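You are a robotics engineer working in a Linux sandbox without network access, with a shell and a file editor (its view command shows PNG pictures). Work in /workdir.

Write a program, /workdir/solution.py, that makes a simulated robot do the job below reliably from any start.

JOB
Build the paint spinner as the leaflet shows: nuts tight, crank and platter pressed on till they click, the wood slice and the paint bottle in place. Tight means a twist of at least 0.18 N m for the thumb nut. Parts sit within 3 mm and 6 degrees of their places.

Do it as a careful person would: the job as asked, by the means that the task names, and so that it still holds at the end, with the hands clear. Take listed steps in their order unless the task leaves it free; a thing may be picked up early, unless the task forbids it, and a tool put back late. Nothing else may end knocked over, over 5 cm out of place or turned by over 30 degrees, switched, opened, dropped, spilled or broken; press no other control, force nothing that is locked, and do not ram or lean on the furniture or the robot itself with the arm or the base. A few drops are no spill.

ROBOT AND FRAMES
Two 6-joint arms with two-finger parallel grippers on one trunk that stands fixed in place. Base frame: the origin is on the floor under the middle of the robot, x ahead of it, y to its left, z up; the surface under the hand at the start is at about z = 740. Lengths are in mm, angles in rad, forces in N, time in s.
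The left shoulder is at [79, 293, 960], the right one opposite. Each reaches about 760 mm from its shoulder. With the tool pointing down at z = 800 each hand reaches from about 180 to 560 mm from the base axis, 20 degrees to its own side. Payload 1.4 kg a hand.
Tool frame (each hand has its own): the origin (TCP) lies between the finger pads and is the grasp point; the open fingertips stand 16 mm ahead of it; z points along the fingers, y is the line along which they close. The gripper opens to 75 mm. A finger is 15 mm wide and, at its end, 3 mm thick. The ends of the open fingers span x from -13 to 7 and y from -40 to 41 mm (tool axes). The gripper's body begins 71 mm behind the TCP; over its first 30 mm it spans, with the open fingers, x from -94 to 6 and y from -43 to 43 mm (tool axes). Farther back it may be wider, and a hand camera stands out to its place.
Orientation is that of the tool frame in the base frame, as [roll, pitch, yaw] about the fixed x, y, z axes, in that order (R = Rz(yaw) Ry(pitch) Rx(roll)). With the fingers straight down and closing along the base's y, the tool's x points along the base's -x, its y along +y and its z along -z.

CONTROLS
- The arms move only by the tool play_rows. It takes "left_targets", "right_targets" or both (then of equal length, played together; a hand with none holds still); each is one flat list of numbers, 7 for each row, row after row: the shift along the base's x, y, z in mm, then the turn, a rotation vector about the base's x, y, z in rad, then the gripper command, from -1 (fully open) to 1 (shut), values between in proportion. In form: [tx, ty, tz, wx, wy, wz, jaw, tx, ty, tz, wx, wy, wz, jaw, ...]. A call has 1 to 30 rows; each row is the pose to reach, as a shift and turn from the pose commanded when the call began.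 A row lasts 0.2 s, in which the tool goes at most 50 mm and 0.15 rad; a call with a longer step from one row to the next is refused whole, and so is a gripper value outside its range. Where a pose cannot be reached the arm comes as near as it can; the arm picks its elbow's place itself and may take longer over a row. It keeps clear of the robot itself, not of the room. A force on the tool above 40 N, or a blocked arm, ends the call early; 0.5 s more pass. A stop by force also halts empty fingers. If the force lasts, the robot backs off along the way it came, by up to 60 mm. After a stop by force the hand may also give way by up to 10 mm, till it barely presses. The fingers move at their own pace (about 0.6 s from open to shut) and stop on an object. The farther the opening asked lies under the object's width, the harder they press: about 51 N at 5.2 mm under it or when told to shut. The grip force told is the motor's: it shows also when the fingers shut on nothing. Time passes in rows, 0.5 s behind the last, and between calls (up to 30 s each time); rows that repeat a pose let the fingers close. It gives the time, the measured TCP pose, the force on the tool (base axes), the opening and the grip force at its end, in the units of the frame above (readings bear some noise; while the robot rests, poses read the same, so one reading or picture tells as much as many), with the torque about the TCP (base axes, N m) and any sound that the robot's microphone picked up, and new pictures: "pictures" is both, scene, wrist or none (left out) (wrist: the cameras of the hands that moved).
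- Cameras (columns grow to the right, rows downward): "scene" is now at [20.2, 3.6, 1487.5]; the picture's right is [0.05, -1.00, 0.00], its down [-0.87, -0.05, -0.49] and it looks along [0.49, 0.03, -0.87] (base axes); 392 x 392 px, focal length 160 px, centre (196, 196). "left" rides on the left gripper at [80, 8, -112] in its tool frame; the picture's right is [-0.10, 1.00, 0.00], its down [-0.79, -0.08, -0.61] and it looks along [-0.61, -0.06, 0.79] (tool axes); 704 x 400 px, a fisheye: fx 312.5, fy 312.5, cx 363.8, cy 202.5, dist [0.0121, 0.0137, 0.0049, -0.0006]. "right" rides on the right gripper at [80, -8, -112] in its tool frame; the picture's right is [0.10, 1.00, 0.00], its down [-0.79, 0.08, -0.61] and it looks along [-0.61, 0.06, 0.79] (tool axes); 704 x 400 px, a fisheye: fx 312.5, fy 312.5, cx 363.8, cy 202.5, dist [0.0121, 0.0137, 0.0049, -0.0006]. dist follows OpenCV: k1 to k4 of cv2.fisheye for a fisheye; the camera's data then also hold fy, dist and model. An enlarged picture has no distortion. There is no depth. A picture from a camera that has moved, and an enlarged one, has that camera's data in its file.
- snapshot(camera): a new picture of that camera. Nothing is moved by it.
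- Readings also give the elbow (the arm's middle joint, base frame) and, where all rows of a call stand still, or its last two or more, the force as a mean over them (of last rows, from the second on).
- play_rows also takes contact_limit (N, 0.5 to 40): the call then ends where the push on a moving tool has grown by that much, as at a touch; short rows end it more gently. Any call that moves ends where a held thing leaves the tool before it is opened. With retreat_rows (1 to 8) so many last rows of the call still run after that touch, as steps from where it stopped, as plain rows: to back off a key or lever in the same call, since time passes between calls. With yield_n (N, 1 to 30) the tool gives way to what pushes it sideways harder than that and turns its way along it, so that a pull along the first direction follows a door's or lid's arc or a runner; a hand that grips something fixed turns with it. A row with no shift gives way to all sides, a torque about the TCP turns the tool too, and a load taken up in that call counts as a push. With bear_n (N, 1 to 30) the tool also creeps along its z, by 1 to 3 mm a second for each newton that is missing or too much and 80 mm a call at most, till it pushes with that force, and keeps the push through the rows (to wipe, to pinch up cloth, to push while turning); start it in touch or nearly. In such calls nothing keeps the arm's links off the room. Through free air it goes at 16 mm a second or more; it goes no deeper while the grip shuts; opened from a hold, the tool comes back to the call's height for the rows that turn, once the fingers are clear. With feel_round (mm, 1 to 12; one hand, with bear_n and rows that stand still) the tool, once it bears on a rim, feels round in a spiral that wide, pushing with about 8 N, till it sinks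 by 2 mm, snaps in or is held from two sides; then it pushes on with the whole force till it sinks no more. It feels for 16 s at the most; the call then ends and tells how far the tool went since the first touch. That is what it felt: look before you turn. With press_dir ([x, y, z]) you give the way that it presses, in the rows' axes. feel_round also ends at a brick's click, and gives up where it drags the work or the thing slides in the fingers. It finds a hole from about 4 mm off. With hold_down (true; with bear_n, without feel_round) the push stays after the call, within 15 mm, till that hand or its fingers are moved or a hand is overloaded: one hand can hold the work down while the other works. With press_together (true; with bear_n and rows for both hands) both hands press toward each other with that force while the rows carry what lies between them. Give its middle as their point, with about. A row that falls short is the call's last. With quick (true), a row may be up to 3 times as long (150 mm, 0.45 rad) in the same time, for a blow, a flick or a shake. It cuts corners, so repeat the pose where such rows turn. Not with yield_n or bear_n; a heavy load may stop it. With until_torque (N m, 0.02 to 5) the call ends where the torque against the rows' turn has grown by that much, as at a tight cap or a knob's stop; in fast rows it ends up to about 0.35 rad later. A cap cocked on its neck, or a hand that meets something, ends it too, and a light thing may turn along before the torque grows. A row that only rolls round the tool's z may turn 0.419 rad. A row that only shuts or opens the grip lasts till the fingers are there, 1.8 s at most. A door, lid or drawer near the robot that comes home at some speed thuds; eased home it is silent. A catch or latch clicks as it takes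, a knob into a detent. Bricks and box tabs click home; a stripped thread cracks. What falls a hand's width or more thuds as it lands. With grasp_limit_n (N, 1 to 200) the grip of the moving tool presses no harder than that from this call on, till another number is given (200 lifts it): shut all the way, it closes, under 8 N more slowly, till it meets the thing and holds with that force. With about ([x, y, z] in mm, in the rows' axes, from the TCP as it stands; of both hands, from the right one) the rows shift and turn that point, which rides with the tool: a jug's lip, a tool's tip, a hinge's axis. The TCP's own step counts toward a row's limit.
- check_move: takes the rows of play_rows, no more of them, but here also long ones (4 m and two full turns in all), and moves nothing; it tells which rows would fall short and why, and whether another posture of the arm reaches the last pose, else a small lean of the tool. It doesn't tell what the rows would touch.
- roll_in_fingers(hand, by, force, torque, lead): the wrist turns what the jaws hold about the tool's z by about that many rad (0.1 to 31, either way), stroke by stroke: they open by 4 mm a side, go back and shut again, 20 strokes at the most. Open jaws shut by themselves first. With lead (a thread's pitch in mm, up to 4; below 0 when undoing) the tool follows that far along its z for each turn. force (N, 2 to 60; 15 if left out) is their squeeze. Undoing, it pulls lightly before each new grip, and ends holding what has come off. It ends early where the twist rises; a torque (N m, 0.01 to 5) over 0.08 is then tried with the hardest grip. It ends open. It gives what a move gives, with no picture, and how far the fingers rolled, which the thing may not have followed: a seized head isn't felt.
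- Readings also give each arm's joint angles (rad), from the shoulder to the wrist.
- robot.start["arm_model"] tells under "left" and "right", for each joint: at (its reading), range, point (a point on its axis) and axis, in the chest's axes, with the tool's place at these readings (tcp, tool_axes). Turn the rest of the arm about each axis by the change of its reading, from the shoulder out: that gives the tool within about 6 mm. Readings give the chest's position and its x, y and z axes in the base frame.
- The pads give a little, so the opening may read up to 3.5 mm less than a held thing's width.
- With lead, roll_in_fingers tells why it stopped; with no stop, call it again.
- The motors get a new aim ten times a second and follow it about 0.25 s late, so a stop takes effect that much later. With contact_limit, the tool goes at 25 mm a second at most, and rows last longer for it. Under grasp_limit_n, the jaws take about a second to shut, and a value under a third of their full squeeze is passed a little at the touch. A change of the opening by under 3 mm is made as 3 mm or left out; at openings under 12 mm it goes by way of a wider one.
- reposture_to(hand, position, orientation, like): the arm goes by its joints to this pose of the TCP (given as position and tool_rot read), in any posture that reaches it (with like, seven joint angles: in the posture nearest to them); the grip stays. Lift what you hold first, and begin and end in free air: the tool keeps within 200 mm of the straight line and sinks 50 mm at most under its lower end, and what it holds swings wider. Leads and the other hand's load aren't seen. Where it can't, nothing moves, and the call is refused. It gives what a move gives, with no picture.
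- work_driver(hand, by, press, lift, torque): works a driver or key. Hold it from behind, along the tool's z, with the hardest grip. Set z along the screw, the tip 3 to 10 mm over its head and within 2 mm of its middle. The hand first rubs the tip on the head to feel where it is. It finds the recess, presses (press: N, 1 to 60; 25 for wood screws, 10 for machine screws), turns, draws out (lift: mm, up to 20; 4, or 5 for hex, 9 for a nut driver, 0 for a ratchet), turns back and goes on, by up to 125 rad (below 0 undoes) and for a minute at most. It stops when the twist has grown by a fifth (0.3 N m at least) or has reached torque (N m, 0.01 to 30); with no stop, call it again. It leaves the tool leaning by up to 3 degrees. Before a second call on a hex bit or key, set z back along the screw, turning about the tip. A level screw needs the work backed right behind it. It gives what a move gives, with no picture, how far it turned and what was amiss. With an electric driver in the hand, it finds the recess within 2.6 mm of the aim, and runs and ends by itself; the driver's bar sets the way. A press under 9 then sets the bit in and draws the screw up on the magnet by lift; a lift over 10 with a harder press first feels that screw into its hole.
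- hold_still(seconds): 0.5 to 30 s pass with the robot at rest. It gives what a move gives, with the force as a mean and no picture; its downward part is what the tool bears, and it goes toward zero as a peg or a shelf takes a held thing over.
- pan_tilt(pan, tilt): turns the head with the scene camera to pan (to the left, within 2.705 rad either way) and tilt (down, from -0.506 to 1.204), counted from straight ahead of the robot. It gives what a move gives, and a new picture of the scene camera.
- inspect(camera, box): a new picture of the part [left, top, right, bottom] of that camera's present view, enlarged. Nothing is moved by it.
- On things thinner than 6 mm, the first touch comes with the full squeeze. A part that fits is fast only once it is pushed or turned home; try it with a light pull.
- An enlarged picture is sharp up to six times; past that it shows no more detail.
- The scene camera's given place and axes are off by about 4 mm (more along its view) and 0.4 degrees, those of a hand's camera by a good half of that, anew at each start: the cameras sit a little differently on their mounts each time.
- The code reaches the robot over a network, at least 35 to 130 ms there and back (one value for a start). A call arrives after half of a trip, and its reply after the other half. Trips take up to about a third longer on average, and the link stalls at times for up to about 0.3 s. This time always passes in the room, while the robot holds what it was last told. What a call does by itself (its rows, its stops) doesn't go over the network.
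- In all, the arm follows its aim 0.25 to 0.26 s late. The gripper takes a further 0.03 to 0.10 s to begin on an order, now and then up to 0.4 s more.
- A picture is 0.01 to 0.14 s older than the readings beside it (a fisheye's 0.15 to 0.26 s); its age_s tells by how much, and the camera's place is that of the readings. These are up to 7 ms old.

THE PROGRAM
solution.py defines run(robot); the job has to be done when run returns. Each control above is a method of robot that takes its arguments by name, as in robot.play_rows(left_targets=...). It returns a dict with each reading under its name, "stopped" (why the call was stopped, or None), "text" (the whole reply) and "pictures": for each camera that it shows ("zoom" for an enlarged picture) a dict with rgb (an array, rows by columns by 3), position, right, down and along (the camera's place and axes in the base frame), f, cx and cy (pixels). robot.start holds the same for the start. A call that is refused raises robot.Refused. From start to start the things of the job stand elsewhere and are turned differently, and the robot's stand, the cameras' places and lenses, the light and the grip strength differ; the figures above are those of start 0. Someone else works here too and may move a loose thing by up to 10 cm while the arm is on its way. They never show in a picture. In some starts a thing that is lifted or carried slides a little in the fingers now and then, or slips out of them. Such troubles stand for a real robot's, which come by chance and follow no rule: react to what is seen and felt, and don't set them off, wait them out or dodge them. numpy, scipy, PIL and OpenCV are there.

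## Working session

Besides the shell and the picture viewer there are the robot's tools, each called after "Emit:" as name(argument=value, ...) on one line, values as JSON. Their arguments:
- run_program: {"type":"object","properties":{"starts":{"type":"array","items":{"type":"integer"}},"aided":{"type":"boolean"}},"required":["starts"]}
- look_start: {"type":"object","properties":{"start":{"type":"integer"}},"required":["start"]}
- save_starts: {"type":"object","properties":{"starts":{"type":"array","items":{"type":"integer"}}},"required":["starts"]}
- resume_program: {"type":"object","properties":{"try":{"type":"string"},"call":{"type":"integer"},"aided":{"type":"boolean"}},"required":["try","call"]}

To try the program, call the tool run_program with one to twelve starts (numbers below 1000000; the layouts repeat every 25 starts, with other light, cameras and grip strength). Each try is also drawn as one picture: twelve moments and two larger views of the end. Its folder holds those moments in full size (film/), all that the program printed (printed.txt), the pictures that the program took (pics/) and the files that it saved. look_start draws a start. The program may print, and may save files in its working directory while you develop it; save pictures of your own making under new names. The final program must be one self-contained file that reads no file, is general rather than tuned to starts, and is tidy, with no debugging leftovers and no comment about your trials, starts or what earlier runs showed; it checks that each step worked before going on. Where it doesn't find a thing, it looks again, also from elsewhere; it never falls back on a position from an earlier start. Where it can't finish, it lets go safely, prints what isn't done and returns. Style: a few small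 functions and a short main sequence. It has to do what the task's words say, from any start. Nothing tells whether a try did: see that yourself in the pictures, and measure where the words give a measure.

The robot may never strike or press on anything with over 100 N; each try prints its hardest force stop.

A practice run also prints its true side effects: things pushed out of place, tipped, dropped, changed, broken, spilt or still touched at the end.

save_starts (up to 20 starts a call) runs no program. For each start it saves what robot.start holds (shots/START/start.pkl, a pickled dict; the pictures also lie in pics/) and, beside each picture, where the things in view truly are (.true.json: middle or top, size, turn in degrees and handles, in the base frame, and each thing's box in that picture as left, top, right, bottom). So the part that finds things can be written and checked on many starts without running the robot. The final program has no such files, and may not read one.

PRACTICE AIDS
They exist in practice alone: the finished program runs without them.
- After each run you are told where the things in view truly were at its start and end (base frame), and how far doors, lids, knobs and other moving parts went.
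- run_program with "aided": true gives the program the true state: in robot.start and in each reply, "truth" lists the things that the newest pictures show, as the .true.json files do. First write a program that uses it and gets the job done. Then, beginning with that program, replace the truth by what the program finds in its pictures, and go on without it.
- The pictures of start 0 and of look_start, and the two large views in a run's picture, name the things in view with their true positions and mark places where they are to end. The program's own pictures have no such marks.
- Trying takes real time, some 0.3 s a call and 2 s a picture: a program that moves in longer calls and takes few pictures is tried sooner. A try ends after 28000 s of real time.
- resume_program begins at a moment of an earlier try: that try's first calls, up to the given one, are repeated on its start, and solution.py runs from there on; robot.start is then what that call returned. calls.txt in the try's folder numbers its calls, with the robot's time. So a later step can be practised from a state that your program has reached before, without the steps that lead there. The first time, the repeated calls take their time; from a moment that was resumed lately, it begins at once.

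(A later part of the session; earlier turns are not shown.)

View /workdir/pics/leaf.png

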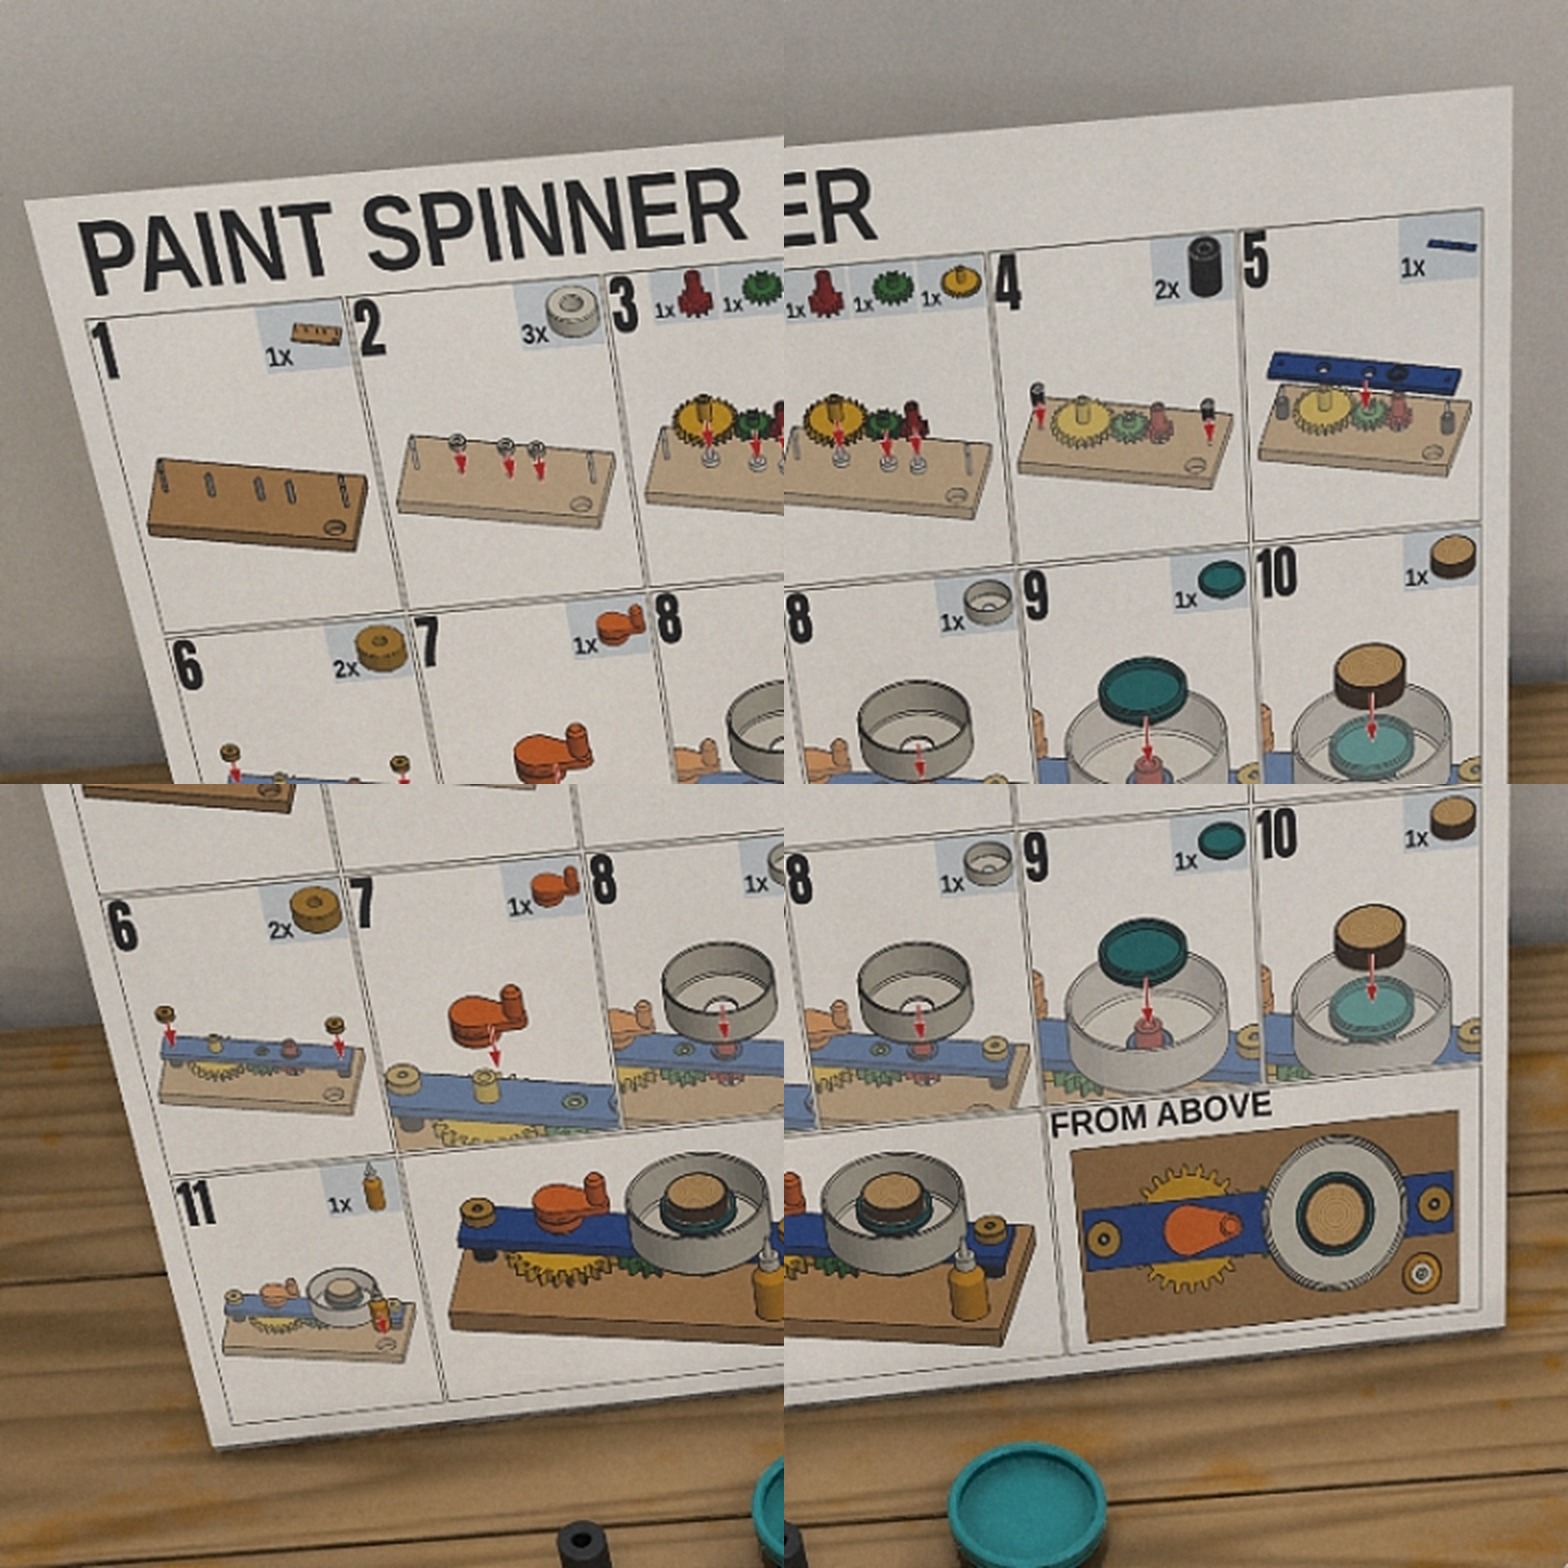

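View /workdir/runs/003_start1/film.png

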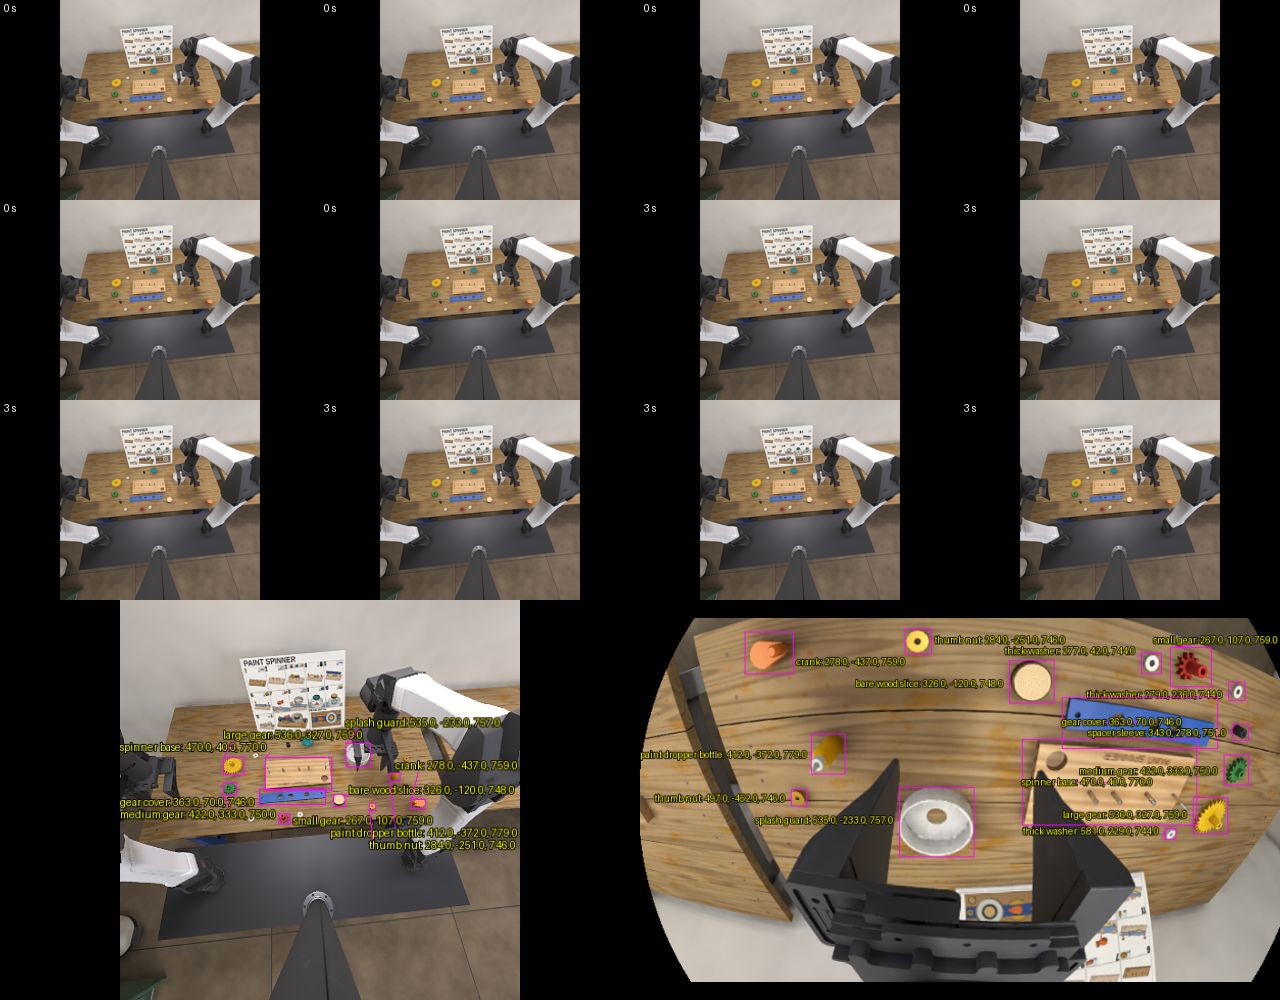

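```bash
cd /workdir; python3 - <<'E'
import json,pickle,collections
import numpy as np
S=collections.defaultdict(list)
for s in range(25):
    d=json.load(open(f'shots/{s}/pics/000_scene.true.json'))
    st=pickle.load(open(f'shots/{s}/start.pkl','rb'))
    b=[t for t in d['things'] if t['name']=='spinner base'][0]
    c=[t for t in d['things'] if t['name']=='gear cover']
    print(s,len(d['things']),'base',b['centre'],b['yaw'],b['size'],b['foot_top_z'],'cover',c and (c[0]['centre'],c[0]['yaw']), st['pictures']['scene']['f'],st['pictures']['scene']['position'], st['left_position'],st['right_position'],st['pictures']['left']['f'],st['pictures']['left']['rgb'].shape)
    for t in d['things']: S[t['name']].append(t['centre']+t['size'])
for k,v in S.items():
    v=np.array(v); print(k,len(v),v.min(0),v.max(0))
E
cd runs/003_start1; python3 - <<'E'
from PIL import Image
ims=[Image.open(f'{k}.png').resize((704,704),Image.LANCZOS) for k in ['base','r1','r2','l1']]
o=Image.new('RGB',(1408,1408))
for i,m in enumerate(ims): o.paste(m,((i%2)*704,(i//2)*704))
o.save('/workdir/pics/a.png')
E
```

```text
0 16 base [520.0, 37.0, 770.0] 61.0 [280.0, 134.0, 61.0] [740.0, 801.0] cover ([327.0, 42.0, 746.0], -97.0) 160.4 [  20.2    3.6 1487.5] [352.9, 178.2, 962.2] [310.7, -121.5, 989.1] 312.5 (400, 704, 3)
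1 16 base [470.0, 40.0, 770.0] -90.0 [280.0, 134.0, 61.0] [740.0, 801.0] cover ([363.0, 70.0, 746.0], 90.0) 189.8 [  13.3   -6.  1481.5] [290.9, 420.7, 958.9] [339.0, -201.3, 960.9] 312.5 (400, 704, 3)
2 16 base [496.0, 71.0, 770.0] -95.0 [280.0, 134.0, 61.0] [740.0, 801.0] cover ([365.0, 111.0, 746.0], -96.0) 153.0 [  27.9   10.2 1497. ] [318.0, 235.9, 980.6] [293.3, -415.7, 995.8] 312.5 (400, 704, 3)
3 16 base [628.0, -23.0, 770.0] -97.0 [280.0, 134.0, 61.0] [740.0, 801.0] cover ([441.0, -17.0, 746.0], 111.0) 173.4 [  22.6   -2.5 1489.9] [266.8, 459.1, 959.6] [259.8, -468.6, 984.6] 312.5 (400, 704, 3)
4 16 base [505.0, -15.0, 770.0] -94.0 [280.0, 134.0, 61.0] [740.0, 801.0] cover ([377.0, 13.0, 746.0], -89.0) 189.8 [ 1.300e+01 -1.400e+00  1.481e+03] [249.2, 480.1, 1027.2] [274.7, -446.9, 959.9] 312.5 (400, 704, 3)
5 16 base [507.0, 73.0, 770.0] -93.0 [280.0, 134.0, 61.0] [740.0, 801.0] cover ([383.0, 84.0, 746.0], -92.0) 203.4 [  17.1    5.6 1484.8] [347.3, 181.5, 961.7] [268.4, -42.8, 962.1] 312.5 (400, 704, 3)
6 16 base [519.0, 122.0, 770.0] -101.0 [280.0, 134.0, 61.0] [740.0, 801.0] cover ([360.0, -26.0, 746.0], 94.0) 159.0 [  19.1   -2.5 1486.4] [266.9, 454.9, 1017.6] [297.2, -152.5, 1004.2] 312.5 (400, 704, 3)
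7 16 base [474.0, 8.0, 770.0] -76.0 [280.0, 134.0, 61.0] [740.0, 801.0] cover ([321.0, -28.0, 746.0], -89.0) 199.1 [ 1.9600e+01 -1.1000e+00  1.4868e+03] [304.1, 140.7, 960.9] [301.9, -140.6, 1018.1] 312.5 (400, 704, 3)
8 16 base [548.0, 105.0, 770.0] -96.0 [280.0, 134.0, 61.0] [740.0, 801.0] cover ([425.0, 90.0, 746.0], -90.0) 172.6 [  26.1    5.7 1494.1] [346.8, 192.9, 960.6] [312.5, -121.0, 983.9] 312.5 (400, 704, 3)
9 16 base [485.0, -93.0, 770.0] -97.0 [280.0, 134.0, 61.0] [740.0, 801.0] cover ([318.0, -10.0, 746.0], -97.0) 161.0 [  11.5   -8.3 1480.4] [313.5, 118.8, 960.8] [239.1, -485.8, 1012.2] 312.5 (400, 704, 3)
10 16 base [470.0, -10.0, 770.0] -90.0 [280.0, 134.0, 61.0] [740.0, 801.0] cover ([284.0, -31.0, 746.0], -89.0) 155.8 [  25.9    5.1 1493.7] [259.6, 81.4, 1007.2] [330.3, -214.6, 960.7] 312.5 (400, 704, 3)
11 16 base [466.0, 29.0, 770.0] -83.0 [280.0, 134.0, 61.0] [740.0, 801.0] cover ([320.0, -60.0, 746.0], -89.0) 179.3 [  15.4   -2.4 1483.1] [302.0, 142.8, 1011.2] [277.2, -441.3, 1009.1] 312.5 (400, 704, 3)
12 16 base [520.0, -15.0, 770.0] -83.0 [280.0, 134.0, 61.0] [740.0, 801.0] cover ([387.0, -21.0, 746.0], -89.0) 177.5 [  32.7   -2.3 1502.6] [268.4, 456.2, 959.8] [301.1, -143.3, 960.7] 312.5 (400, 704, 3)
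13 16 base [455.0, 78.0, 770.0] -94.0 [280.0, 134.0, 61.0] [740.0, 801.0] cover ([301.0, 121.0, 746.0], -108.0) 184.6 [  18.6    9.7 1486.5] [288.5, 170.3, 988.2] [266.6, -59.4, 983.3] 312.5 (400, 704, 3)
14 16 base [489.0, 96.0, 770.0] 87.0 [280.0, 134.0, 61.0] [740.0, 801.0] cover ([367.0, 82.0, 746.0], -91.0) 192.8 [  18.8   13.1 1487.3] [326.7, 279.6, 960.9] [265.7, -59.0, 962.0] 312.5 (400, 704, 3)
15 16 base [513.0, 159.0, 770.0] -88.0 [280.0, 134.0, 61.0] [740.0, 801.0] cover ([359.0, 147.0, 746.0], 101.0) 172.5 [  21.6   11.  1489.7] [331.2, 214.6, 960.1] [320.0, -91.0, 961.0] 312.5 (400, 704, 3)
16 16 base [474.0, -45.0, 770.0] -91.0 [280.0, 134.0, 61.0] [740.0, 801.0] cover ([333.0, -27.0, 746.0], -77.0) 187.6 [  14.4  -16.  1483.9] [288.9, 418.1, 958.6] [334.9, -207.6, 960.8] 312.5 (400, 704, 3)
17 16 base [594.0, -89.0, 770.0] -90.0 [280.0, 134.0, 61.0] [740.0, 801.0] cover ([473.0, -38.0, 746.0], -86.0) 201.7 [  32.8   -9.7 1503.6] [276.2, 440.7, 1008.0] [280.9, -180.1, 1020.4] 312.5 (400, 704, 3)
18 16 base [446.0, -76.0, 770.0] -94.0 [280.0, 134.0, 61.0] [740.0, 801.0] cover ([317.0, -52.0, 746.0], -88.0) 157.8 [  23.3  -10.1 1491.3] [282.7, 433.6, 1008.7] [301.2, -142.5, 986.9] 312.5 (400, 704, 3)
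19 16 base [451.0, 83.0, 770.0] -82.0 [280.0, 134.0, 61.0] [740.0, 801.0] cover ([284.0, 40.0, 746.0], -86.0) 148.5 [  28.6    8.4 1497.4] [308.5, 124.5, 997.2] [354.4, -171.1, 960.8] 312.5 (400, 704, 3)
20 16 base [483.0, 150.0, 770.0] -80.0 [280.0, 134.0, 61.0] [740.0, 801.0] cover ([352.0, 63.0, 746.0], -90.0) 167.9 [  19.5    9.3 1487.4] [305.3, 132.0, 992.5] [313.3, -117.0, 984.9] 312.5 (400, 704, 3)
21 16 base [470.0, -10.0, 770.0] -90.0 [280.0, 134.0, 61.0] [740.0, 801.0] cover ([286.0, 33.0, 746.0], -89.0) 158.5 [  20.4    4.1 1487.7] [295.5, 155.9, 1014.9] [306.5, -130.9, 998.7] 312.5 (400, 704, 3)
22 16 base [559.0, -213.0, 770.0] -12.0 [280.0, 134.0, 61.0] [740.0, 801.0] cover ([375.0, -160.0, 746.0], -90.0) 151.8 [  16.3   -8.2 1484.2] [297.3, 407.2, 958.9] [313.5, -240.0, 962.0] 312.5 (400, 704, 3)
23 16 base [526.0, 173.0, 770.0] -4.0 [280.0, 134.0, 61.0] [740.0, 801.0] cover ([311.0, 186.0, 746.0], -96.0) 178.0 [  17.4   19.9 1487.6] [290.5, 351.4, 999.5] [270.6, 31.0, 962.7] 312.5 (400, 704, 3)
24 16 base [489.0, -13.0, 770.0] -92.0 [280.0, 134.0, 61.0] [740.0, 801.0] cover ([337.0, -16.0, 746.0], -98.0) 187.3 [  12.7   -1.7 1480.8] [286.6, 424.3, 959.8] [310.6, -243.4, 997.6] 312.5 (400, 704, 3)
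spinner base 25 [ 446. -213.  770.  280.  134.   61.] [628. 173. 770. 280. 134.  61.]
thick washer 75 [ 249. -208.  744.   22.   22.    8.] [740. 548. 744.  22.  22.   8.]
large gear 25 [282. -31. 759.  90.  90.  38.] [711. 564. 759.  90.  90.  38.]
medium gear 25 [ 309. -112.  750.   54.   55.   21.] [686. 533. 750.  54.  55.  21.]
small gear 25 [257.  31. 759.  41.  39.  38.] [728. 577. 759.  41.  39.  38.]
spacer sleeve 46 [211.  11. 751.  18.  18.  22.] [680. 532. 751.  18.  18.  22.]
gear cover 25 [ 284. -160.  746.  272.   42.   12.] [473. 186. 746. 272.  42.  12.]
splash guard 25 [ 320. -537.  757.  108.  108.   35.] [677. -71. 757. 108. 108.  35.]
bare wood slice 25 [ 288. -608.  748.   48.   48.   16.] [728. -79. 748.  48.  48.  16.]
paint dropper bottle 25 [ 306. -557.  779.   28.   28.   78.] [661.  11. 779.  28.  28.  78.]
thumb nut 49 [ 226. -516.  746.   26.   26.   13.] [647. -69. 746.  26.  26.  13.]
crank 25 [ 233. -458.  759.   58.   36.   39.] [656.  47. 759.  58.  36.  39.]
platter 5 [ 292. -393.  750.   58.   58.   21.] [659.  10. 750.  58.  58.  21.]
```

View /workdir/pics/a.png

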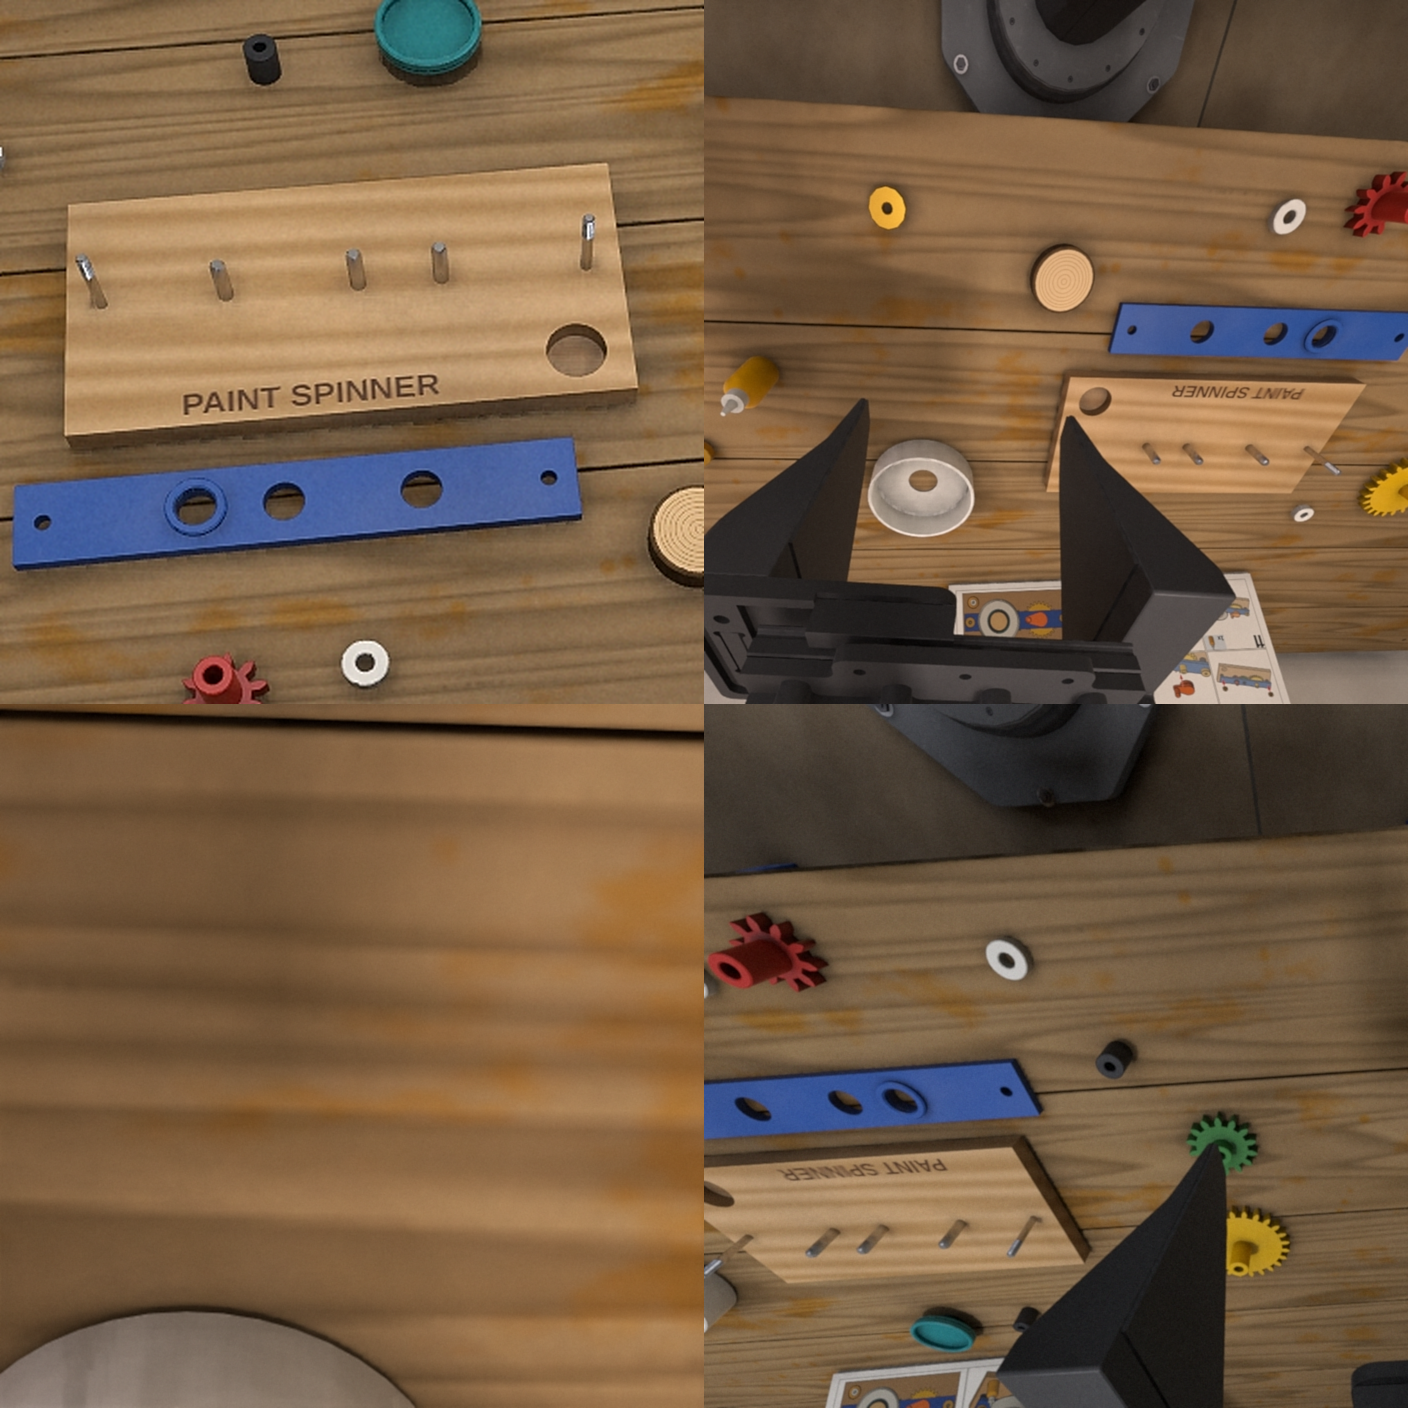

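```bash
cd /workdir; python3 - <<'E'
from PIL import Image, ImageDraw
import pickle
for part,(a,b) in enumerate([(0,12),(12,25)]):
    o=Image.new('RGB',(1800,1500 if part else 1200))
    for i,s in enumerate(range(a,b)):
        st=pickle.load(open(f'shots/{s}/start.pkl','rb'))
        m=Image.fromarray(st['pictures']['scene']['rgb']).crop((56,90,336,230)).resize((600,300),Image.LANCZOS)
        ImageDraw.Draw(m).text((3,3),str(s),fill=(255,0,0))
        o.paste(m,((i%3)*600,(i//3)*300))
    o.save(f'pics/all{part}.png')
import json
T=set()
for s in range(25):
    for c in ['scene','left','right']:
        d=json.load(open(f'shots/{s}/pics/000_{c}.true.json'))
        for t in d['things']: T.add((t['name'],t['tilt'],tuple(t.keys())))
for t in sorted(T): print(t)
E
```

```text
('bare wood slice', 0, ('name', 'centre', 'size', 'yaw', 'tilt', 'foot_top_z'))
('bare wood slice', 0, ('name', 'centre', 'size', 'yaw', 'tilt', 'foot_top_z', 'box'))
('crank', 0, ('name', 'centre', 'size', 'yaw', 'tilt', 'foot_top_z'))
('crank', 0, ('name', 'centre', 'size', 'yaw', 'tilt', 'foot_top_z', 'box'))
('gear cover', 0, ('name', 'centre', 'size', 'yaw', 'tilt', 'foot_top_z', 'box'))
('large gear', 0, ('name', 'centre', 'size', 'yaw', 'tilt', 'foot_top_z'))
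('large gear', 0, ('name', 'centre', 'size', 'yaw', 'tilt', 'foot_top_z', 'box'))
('medium gear', 0, ('name', 'centre', 'size', 'yaw', 'tilt', 'foot_top_z'))
('medium gear', 0, ('name', 'centre', 'size', 'yaw', 'tilt', 'foot_top_z', 'box'))
('paint dropper bottle', 0, ('name', 'centre', 'size', 'yaw', 'tilt', 'foot_top_z'))
('paint dropper bottle', 0, ('name', 'centre', 'size', 'yaw', 'tilt', 'foot_top_z', 'box'))
('platter', 0, ('name', 'centre', 'size', 'yaw', 'tilt', 'foot_top_z'))
('platter', 0, ('name', 'centre', 'size', 'yaw', 'tilt', 'foot_top_z', 'box'))
('small gear', 0, ('name', 'centre', 'size', 'yaw', 'tilt', 'foot_top_z'))
('small gear', 0, ('name', 'centre', 'size', 'yaw', 'tilt', 'foot_top_z', 'box'))
('spacer sleeve', 0, ('name', 'centre', 'size', 'yaw', 'tilt', 'foot_top_z'))
('spacer sleeve', 0, ('name', 'centre', 'size', 'yaw', 'tilt', 'foot_top_z', 'box'))
('spinner base', 0, ('name', 'centre', 'size', 'yaw', 'tilt', 'foot_top_z', 'box'))
('splash guard', 0, ('name', 'centre', 'size', 'yaw', 'tilt', 'foot_top_z'))
('splash guard', 0, ('name', 'centre', 'size', 'yaw', 'tilt', 'foot_top_z', 'box'))
('thick washer', 0, ('name', 'centre', 'size', 'yaw', 'tilt', 'foot_top_z'))
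('thick washer', 0, ('name', 'centre', 'size', 'yaw', 'tilt', 'foot_top_z', 'box'))
('thumb nut', 0, ('name', 'centre', 'size', 'yaw', 'tilt', 'foot_top_z'))
('thumb nut', 0, ('name', 'centre', 'size', 'yaw', 'tilt', 'foot_top_z', 'box'))
```

View /workdir/pics/all0.png

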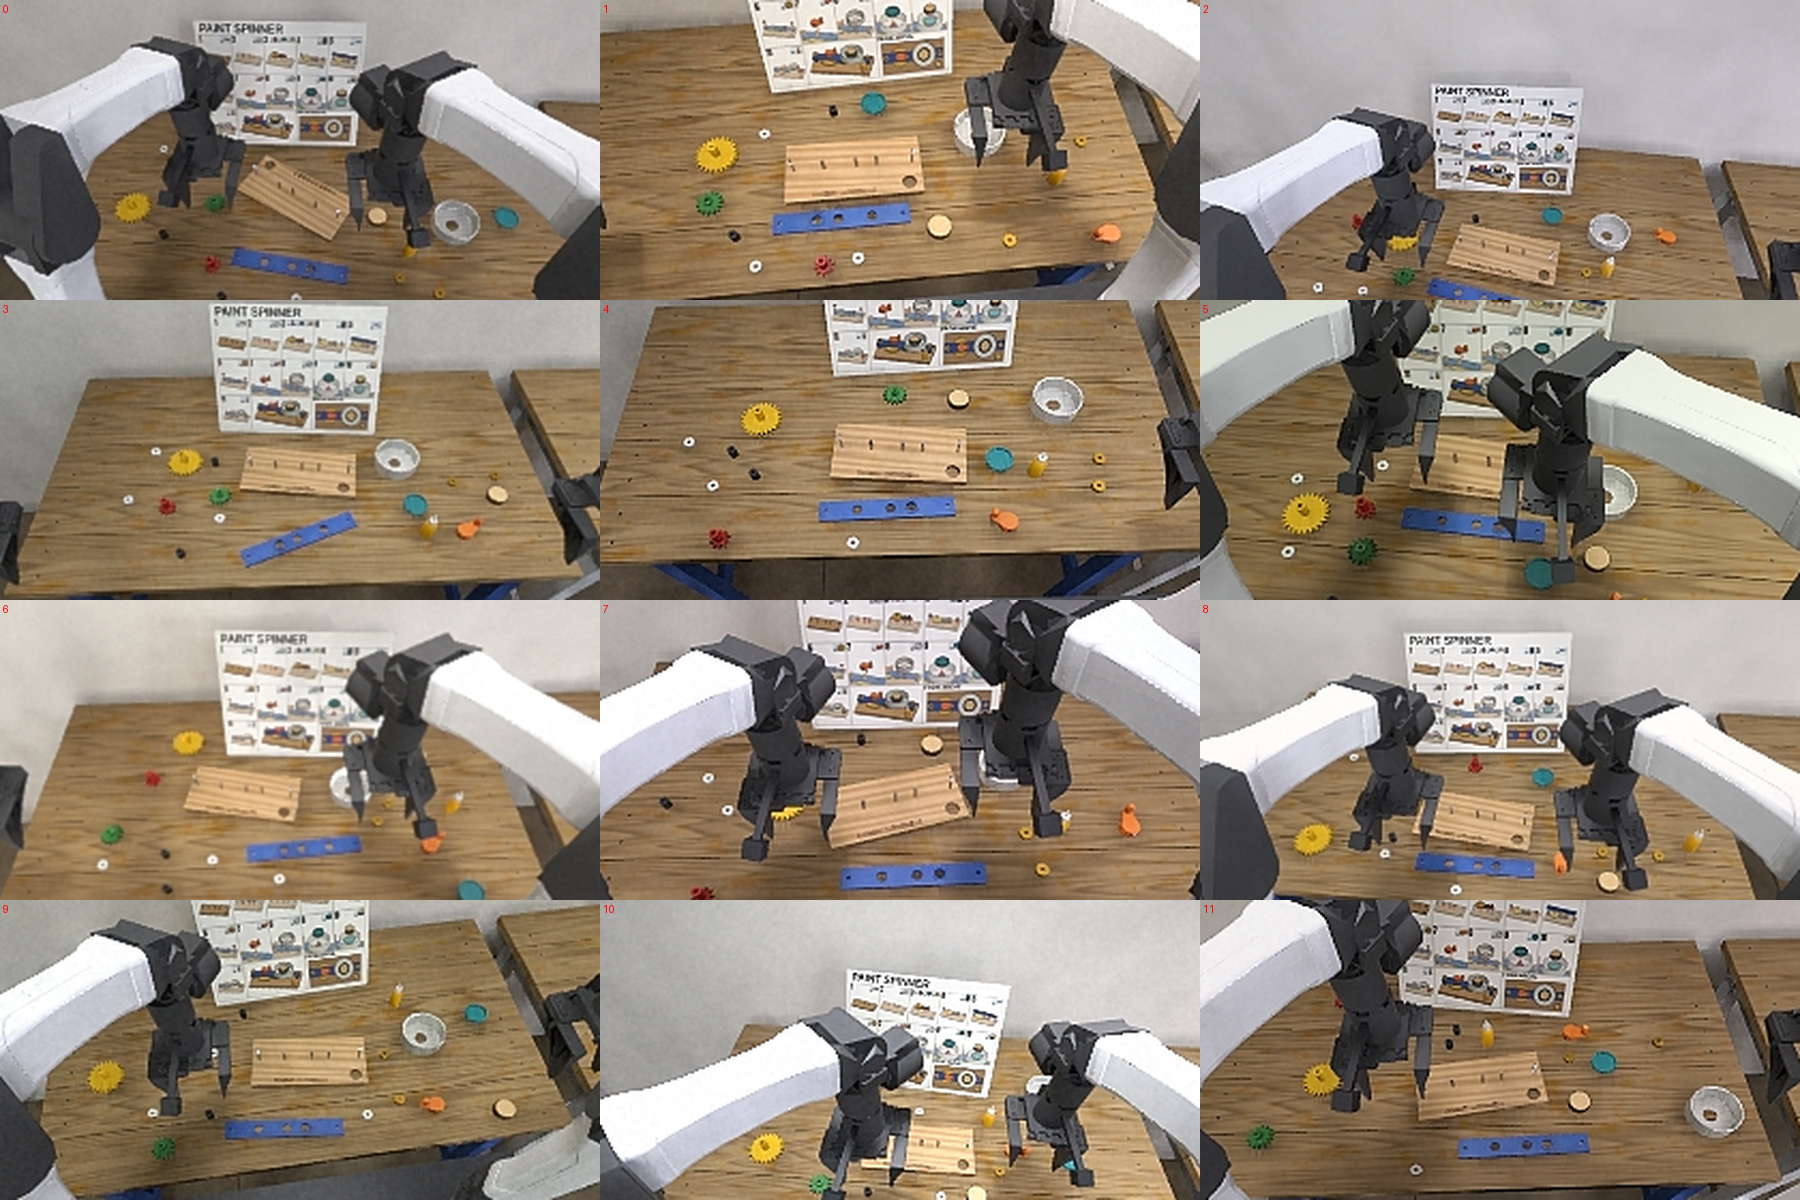

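View /workdir/pics/all1.png

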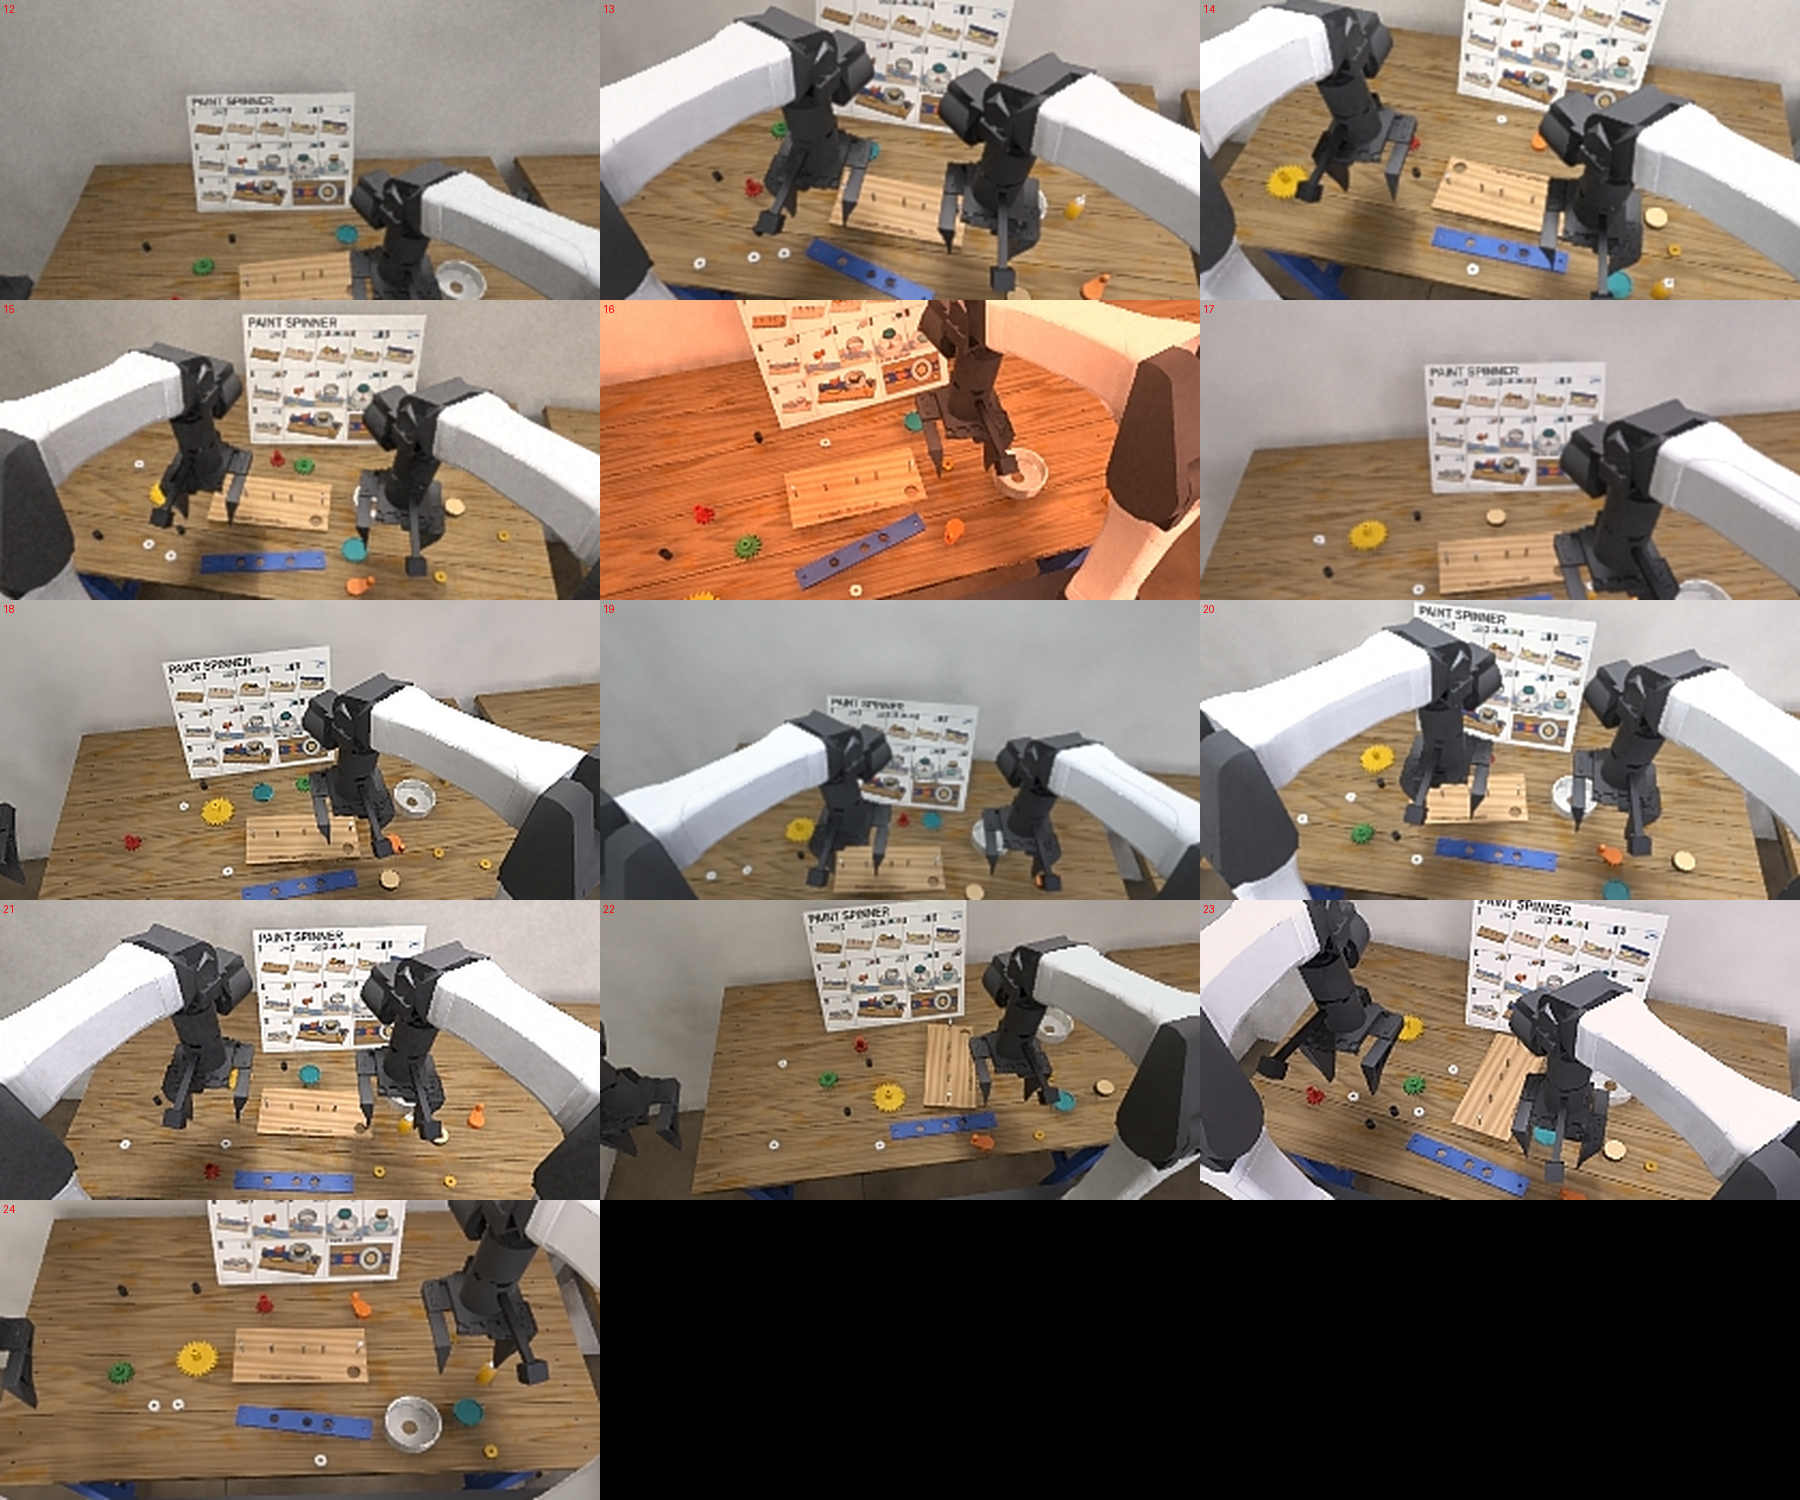

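```bash
mkdir -p /workdir/dev; cd /workdir; cat > dev/kin0.py <<'E'
import numpy as np, pickle, json
from scipy.spatial.transform import Rotation as Ro
def zero_model(m):
    at=np.array(m['at']); P=np.array(m['point'],float); A=np.array(m['axis'],float)
    tcp=np.array(m['tcp'],float); R=np.array(m['tool_axes'],float).T
    q0=np.array([0,0,0,np.pi/2,np.pi/2,np.pi/2,0])
    for j in range(7):
        if j==2: continue
        a=A[j]/np.linalg.norm(A[j]); r=Ro.from_rotvec(a*(q0[j]-at[j])).as_matrix()
        for k in range(j+1,7):
            P[k]=P[j]+r@(P[k]-P[j]); A[k]=r@A[k]
        tcp=P[j]+r@(tcp-P[j]); R=r@R
    return P,A,tcp,R
np.set_printoptions(precision=3,suppress=True,linewidth=150)
for s in [0,1,5]:
    st=pickle.load(open(f'shots/{s}/start.pkl','rb'))
    for h in ['left','right']:
        P,A,t,R=zero_model(st['arm_model'][h]); print(s,h); print(np.c_[P,A]); print(t,R.ravel())
E
python3 dev/kin0.py
python3 - <<'E'
import json,numpy as np
for s in range(25):
    d=json.load(open(f'/workdir/shots/{s}/pics/000_scene.true.json'))
    out=[]
    for t in d['things']:
        c=np.array(t['centre'][:2]); r=min(np.hypot(*(c-[60,300])),np.hypot(*(c-[60,-300])))
        if r>560 or r<200: out.append(f"{t['name'].split()[-1]}:{r:.0f}")
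    print(s,' '.join(out))
E
```

```text
0 left
[[ 60.    300.    -40.9     0.      0.     -1.   ]
 [ 79.958 299.984   0.      0.      1.      0.   ]
 [ 79.958 299.984   0.      0.      0.      0.   ]
 [ 80.013 299.934 264.031   0.      1.     -0.   ]
 [324.966 299.962 323.949   0.      1.     -0.   ]
 [364.5   300.004 249.968   1.     -0.     -0.   ]
 [325.05  300.017 214.638   0.      0.      1.   ]]
[280.97  300.024  83.648] [-1.  0. -0.  0.  1. -0.  0. -0. -1.]
0 right
[[  60.    -300.     -40.9      0.       0.       1.   ]
 [  80.014 -299.928    0.       0.       1.       0.   ]
 [  80.014 -299.928    0.       0.       0.       0.   ]
 [  79.991 -299.958  264.019    0.       1.      -0.   ]
 [ 324.98  -300.008  324.       0.       1.      -0.   ]
 [ 364.47  -299.983  250.013   -1.       0.      -0.   ]
 [ 325.013 -300.026  214.699    0.      -0.      -1.   ]]
[ 280.978 -300.035   83.676] [-1.  0.  0.  0.  1. -0. -0. -0. -1.]
1 left
[[ 60.    300.    -40.9     0.      0.     -1.   ]
 [ 80.024 299.953   0.      0.      1.      0.   ]
 [ 80.024 299.953   0.      0.      0.      0.   ]
 [ 79.974 300.005 264.022   0.      1.     -0.   ]
 [325.038 299.964 324.      0.      1.      0.   ]
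 [364.531 300.002 250.029   1.     -0.     -0.   ]
 [325.03  299.976 214.695   0.     -0.      1.   ]]
[281.05  299.952  83.747] [-1.  0. -0.  0.  1.  0.  0.  0. -1.]
1 right
[[  60.    -300.     -40.9      0.       0.       1.   ]
 [  79.961 -299.954    0.      -0.       1.       0.   ]
 [  79.961 -299.954    0.       0.       0.       0.   ]
 [  79.967 -299.959  263.99    -0.       1.      -0.   ]
 [ 325.051 -299.997  323.997   -0.       1.      -0.   ]
 [ 364.514 -299.972  250.017   -1.      -0.      -0.   ]
 [ 325.054 -300.031  214.695    0.      -0.      -1.   ]]
[ 281.008 -300.071   83.772] [-1.  0.  0. -0.  1. -0. -0. -0. -1.]
5 left
[[ 60.    300.    -40.9     0.      0.     -1.   ]
 [ 79.958 300.005   0.     -0.      1.      0.   ]
 [ 79.958 300.005   0.      0.      0.      0.   ]
 [ 80.01  299.96  263.967  -0.      1.      0.   ]
 [324.996 299.936 323.96   -0.      1.     -0.   ]
 [364.521 300.014 250.038   1.      0.      0.   ]
 [325.006 299.967 214.752  -0.      0.      1.   ]]
[281.044 299.999  83.755] [-1. -0.  0.  0.  1. -0.  0. -0. -1.]
5 right
[[  60.    -300.     -40.9      0.       0.       1.   ]
 [  80.012 -299.921    0.      -0.       1.       0.   ]
 [  80.012 -299.921    0.       0.       0.       0.   ]
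 [  79.987 -300.008  263.964   -0.       1.      -0.   ]
 [ 324.994 -299.983  323.987   -0.       1.      -0.   ]
 [ 364.482 -300.034  249.99    -1.      -0.       0.   ]
 [ 325.012 -299.949  214.685   -0.       0.      -1.   ]]
[ 281.034 -300.019   83.741] [-1. -0. -0. -0.  1.  0.  0. -0. -1.]
0 washer:573 washer:614
1 sleeve:608
2 sleeve:577
3 base:632 gear:616 washer:657 sleeve:619 guard:598 nut:584
4 gear:675 guard:577 slice:606
5 sleeve:151
6 gear:642 slice:569
7 sleeve:628 slice:609
8 washer:701 gear:691 sleeve:617 guard:564
9 sleeve:647 bottle:580
10 washer:607 guard:620
11 gear:672 sleeve:605 bottle:605
12 sleeve:581 platter:621
13 gear:589 nut:572
14 washer:660 gear:668 guard:579 crank:647
15 washer:567 gear:616 gear:603
16 washer:624 sleeve:622 slice:567 nut:599
17 base:574 washer:652 gear:657 slice:701 platter:581
18 gear:592 platter:613
19 gear:607 sleeve:574
20 gear:585
21 gear:606 sleeve:599
22 washer:573 gear:657 sleeve:607 guard:640
23 gear:587 guard:589 bottle:609
24 gear:614 sleeve:625 sleeve:625 slice:626 crank:572
```

```bash
cd /workdir; cat > solution.py <<'E'
import numpy as np, pickle, time, os
from scipy.spatial.transform import Rotation as Ro
LOG=[]
def run(robot):
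    t0=time.time()
    def call(name,**k):
        t=time.time()
        r=getattr(robot,name)(**k); LOG.append((name,k,r))
        print('>>',name,{a:b for a,b in k.items() if 'targets' not in a},'real %.2f'%(time.time()-t))
        return r
    print([m for m in dir(robot) if not m.startswith('_')])
    r=call('pan_tilt',pan=0.0,tilt=1.0); print(r['text']); print({k:v for k,v in r.items() if k not in('text','pictures')})
    p=r['pictures']['scene']
    def px(X):
        d=np.array(X)-p['position']; return p['cx']+p['f']*d@p['right']/(d@p['along']), p['cy']+p['f']*d@p['down']/(d@p['along'])
    seen=set()
    for t in robot.start['truth']:
        if t['name'] in seen: continue
        seen.add(t['name'])
        cs=[t['centre']]
        if t['size'][0]>200: cs=[np.add(t['centre'],[0,s,0]) for s in(-80,0,80)]
        for c in cs:
            u,v=px(c); call('inspect',camera='scene',box=[u-22,v-22,u+22,v+22])
    u,v=px([500,-230,750]); call('inspect',camera='scene',box=[u-22,v-22,u+22,v+22])
    rows=[]
    for i in range(1,11): rows+=[10*i,-25*i,-8*i,0,0,0,-1]
    r=call('check_move',left_targets=rows); print(r)
    r=call('play_rows',left_targets=rows,pictures='both'); print(r['text']); print({k:v for k,v in r.items() if k not in('text','pictures')})
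    r=call('hold_still',seconds=1); print(r['text'])
    r=call('play_rows',left_targets=[0,0,0,0,0,0,1]*4,pictures='wrist'); print(r['text'])
    u,v=px(np.add(r['left_position'],[0,0,80])); call('inspect',camera='scene',box=[u-50,v-50,u+50,v+50])
    call('inspect',camera='right',box=[504,50,704,250])
    call('inspect',camera='left',box=[304,130,424,250])
    call('snapshot',camera='right')
    pickle.dump(LOG,open('log.pkl','wb'))
    print(time.time()-t0)
E
```

```text
(no output)
```

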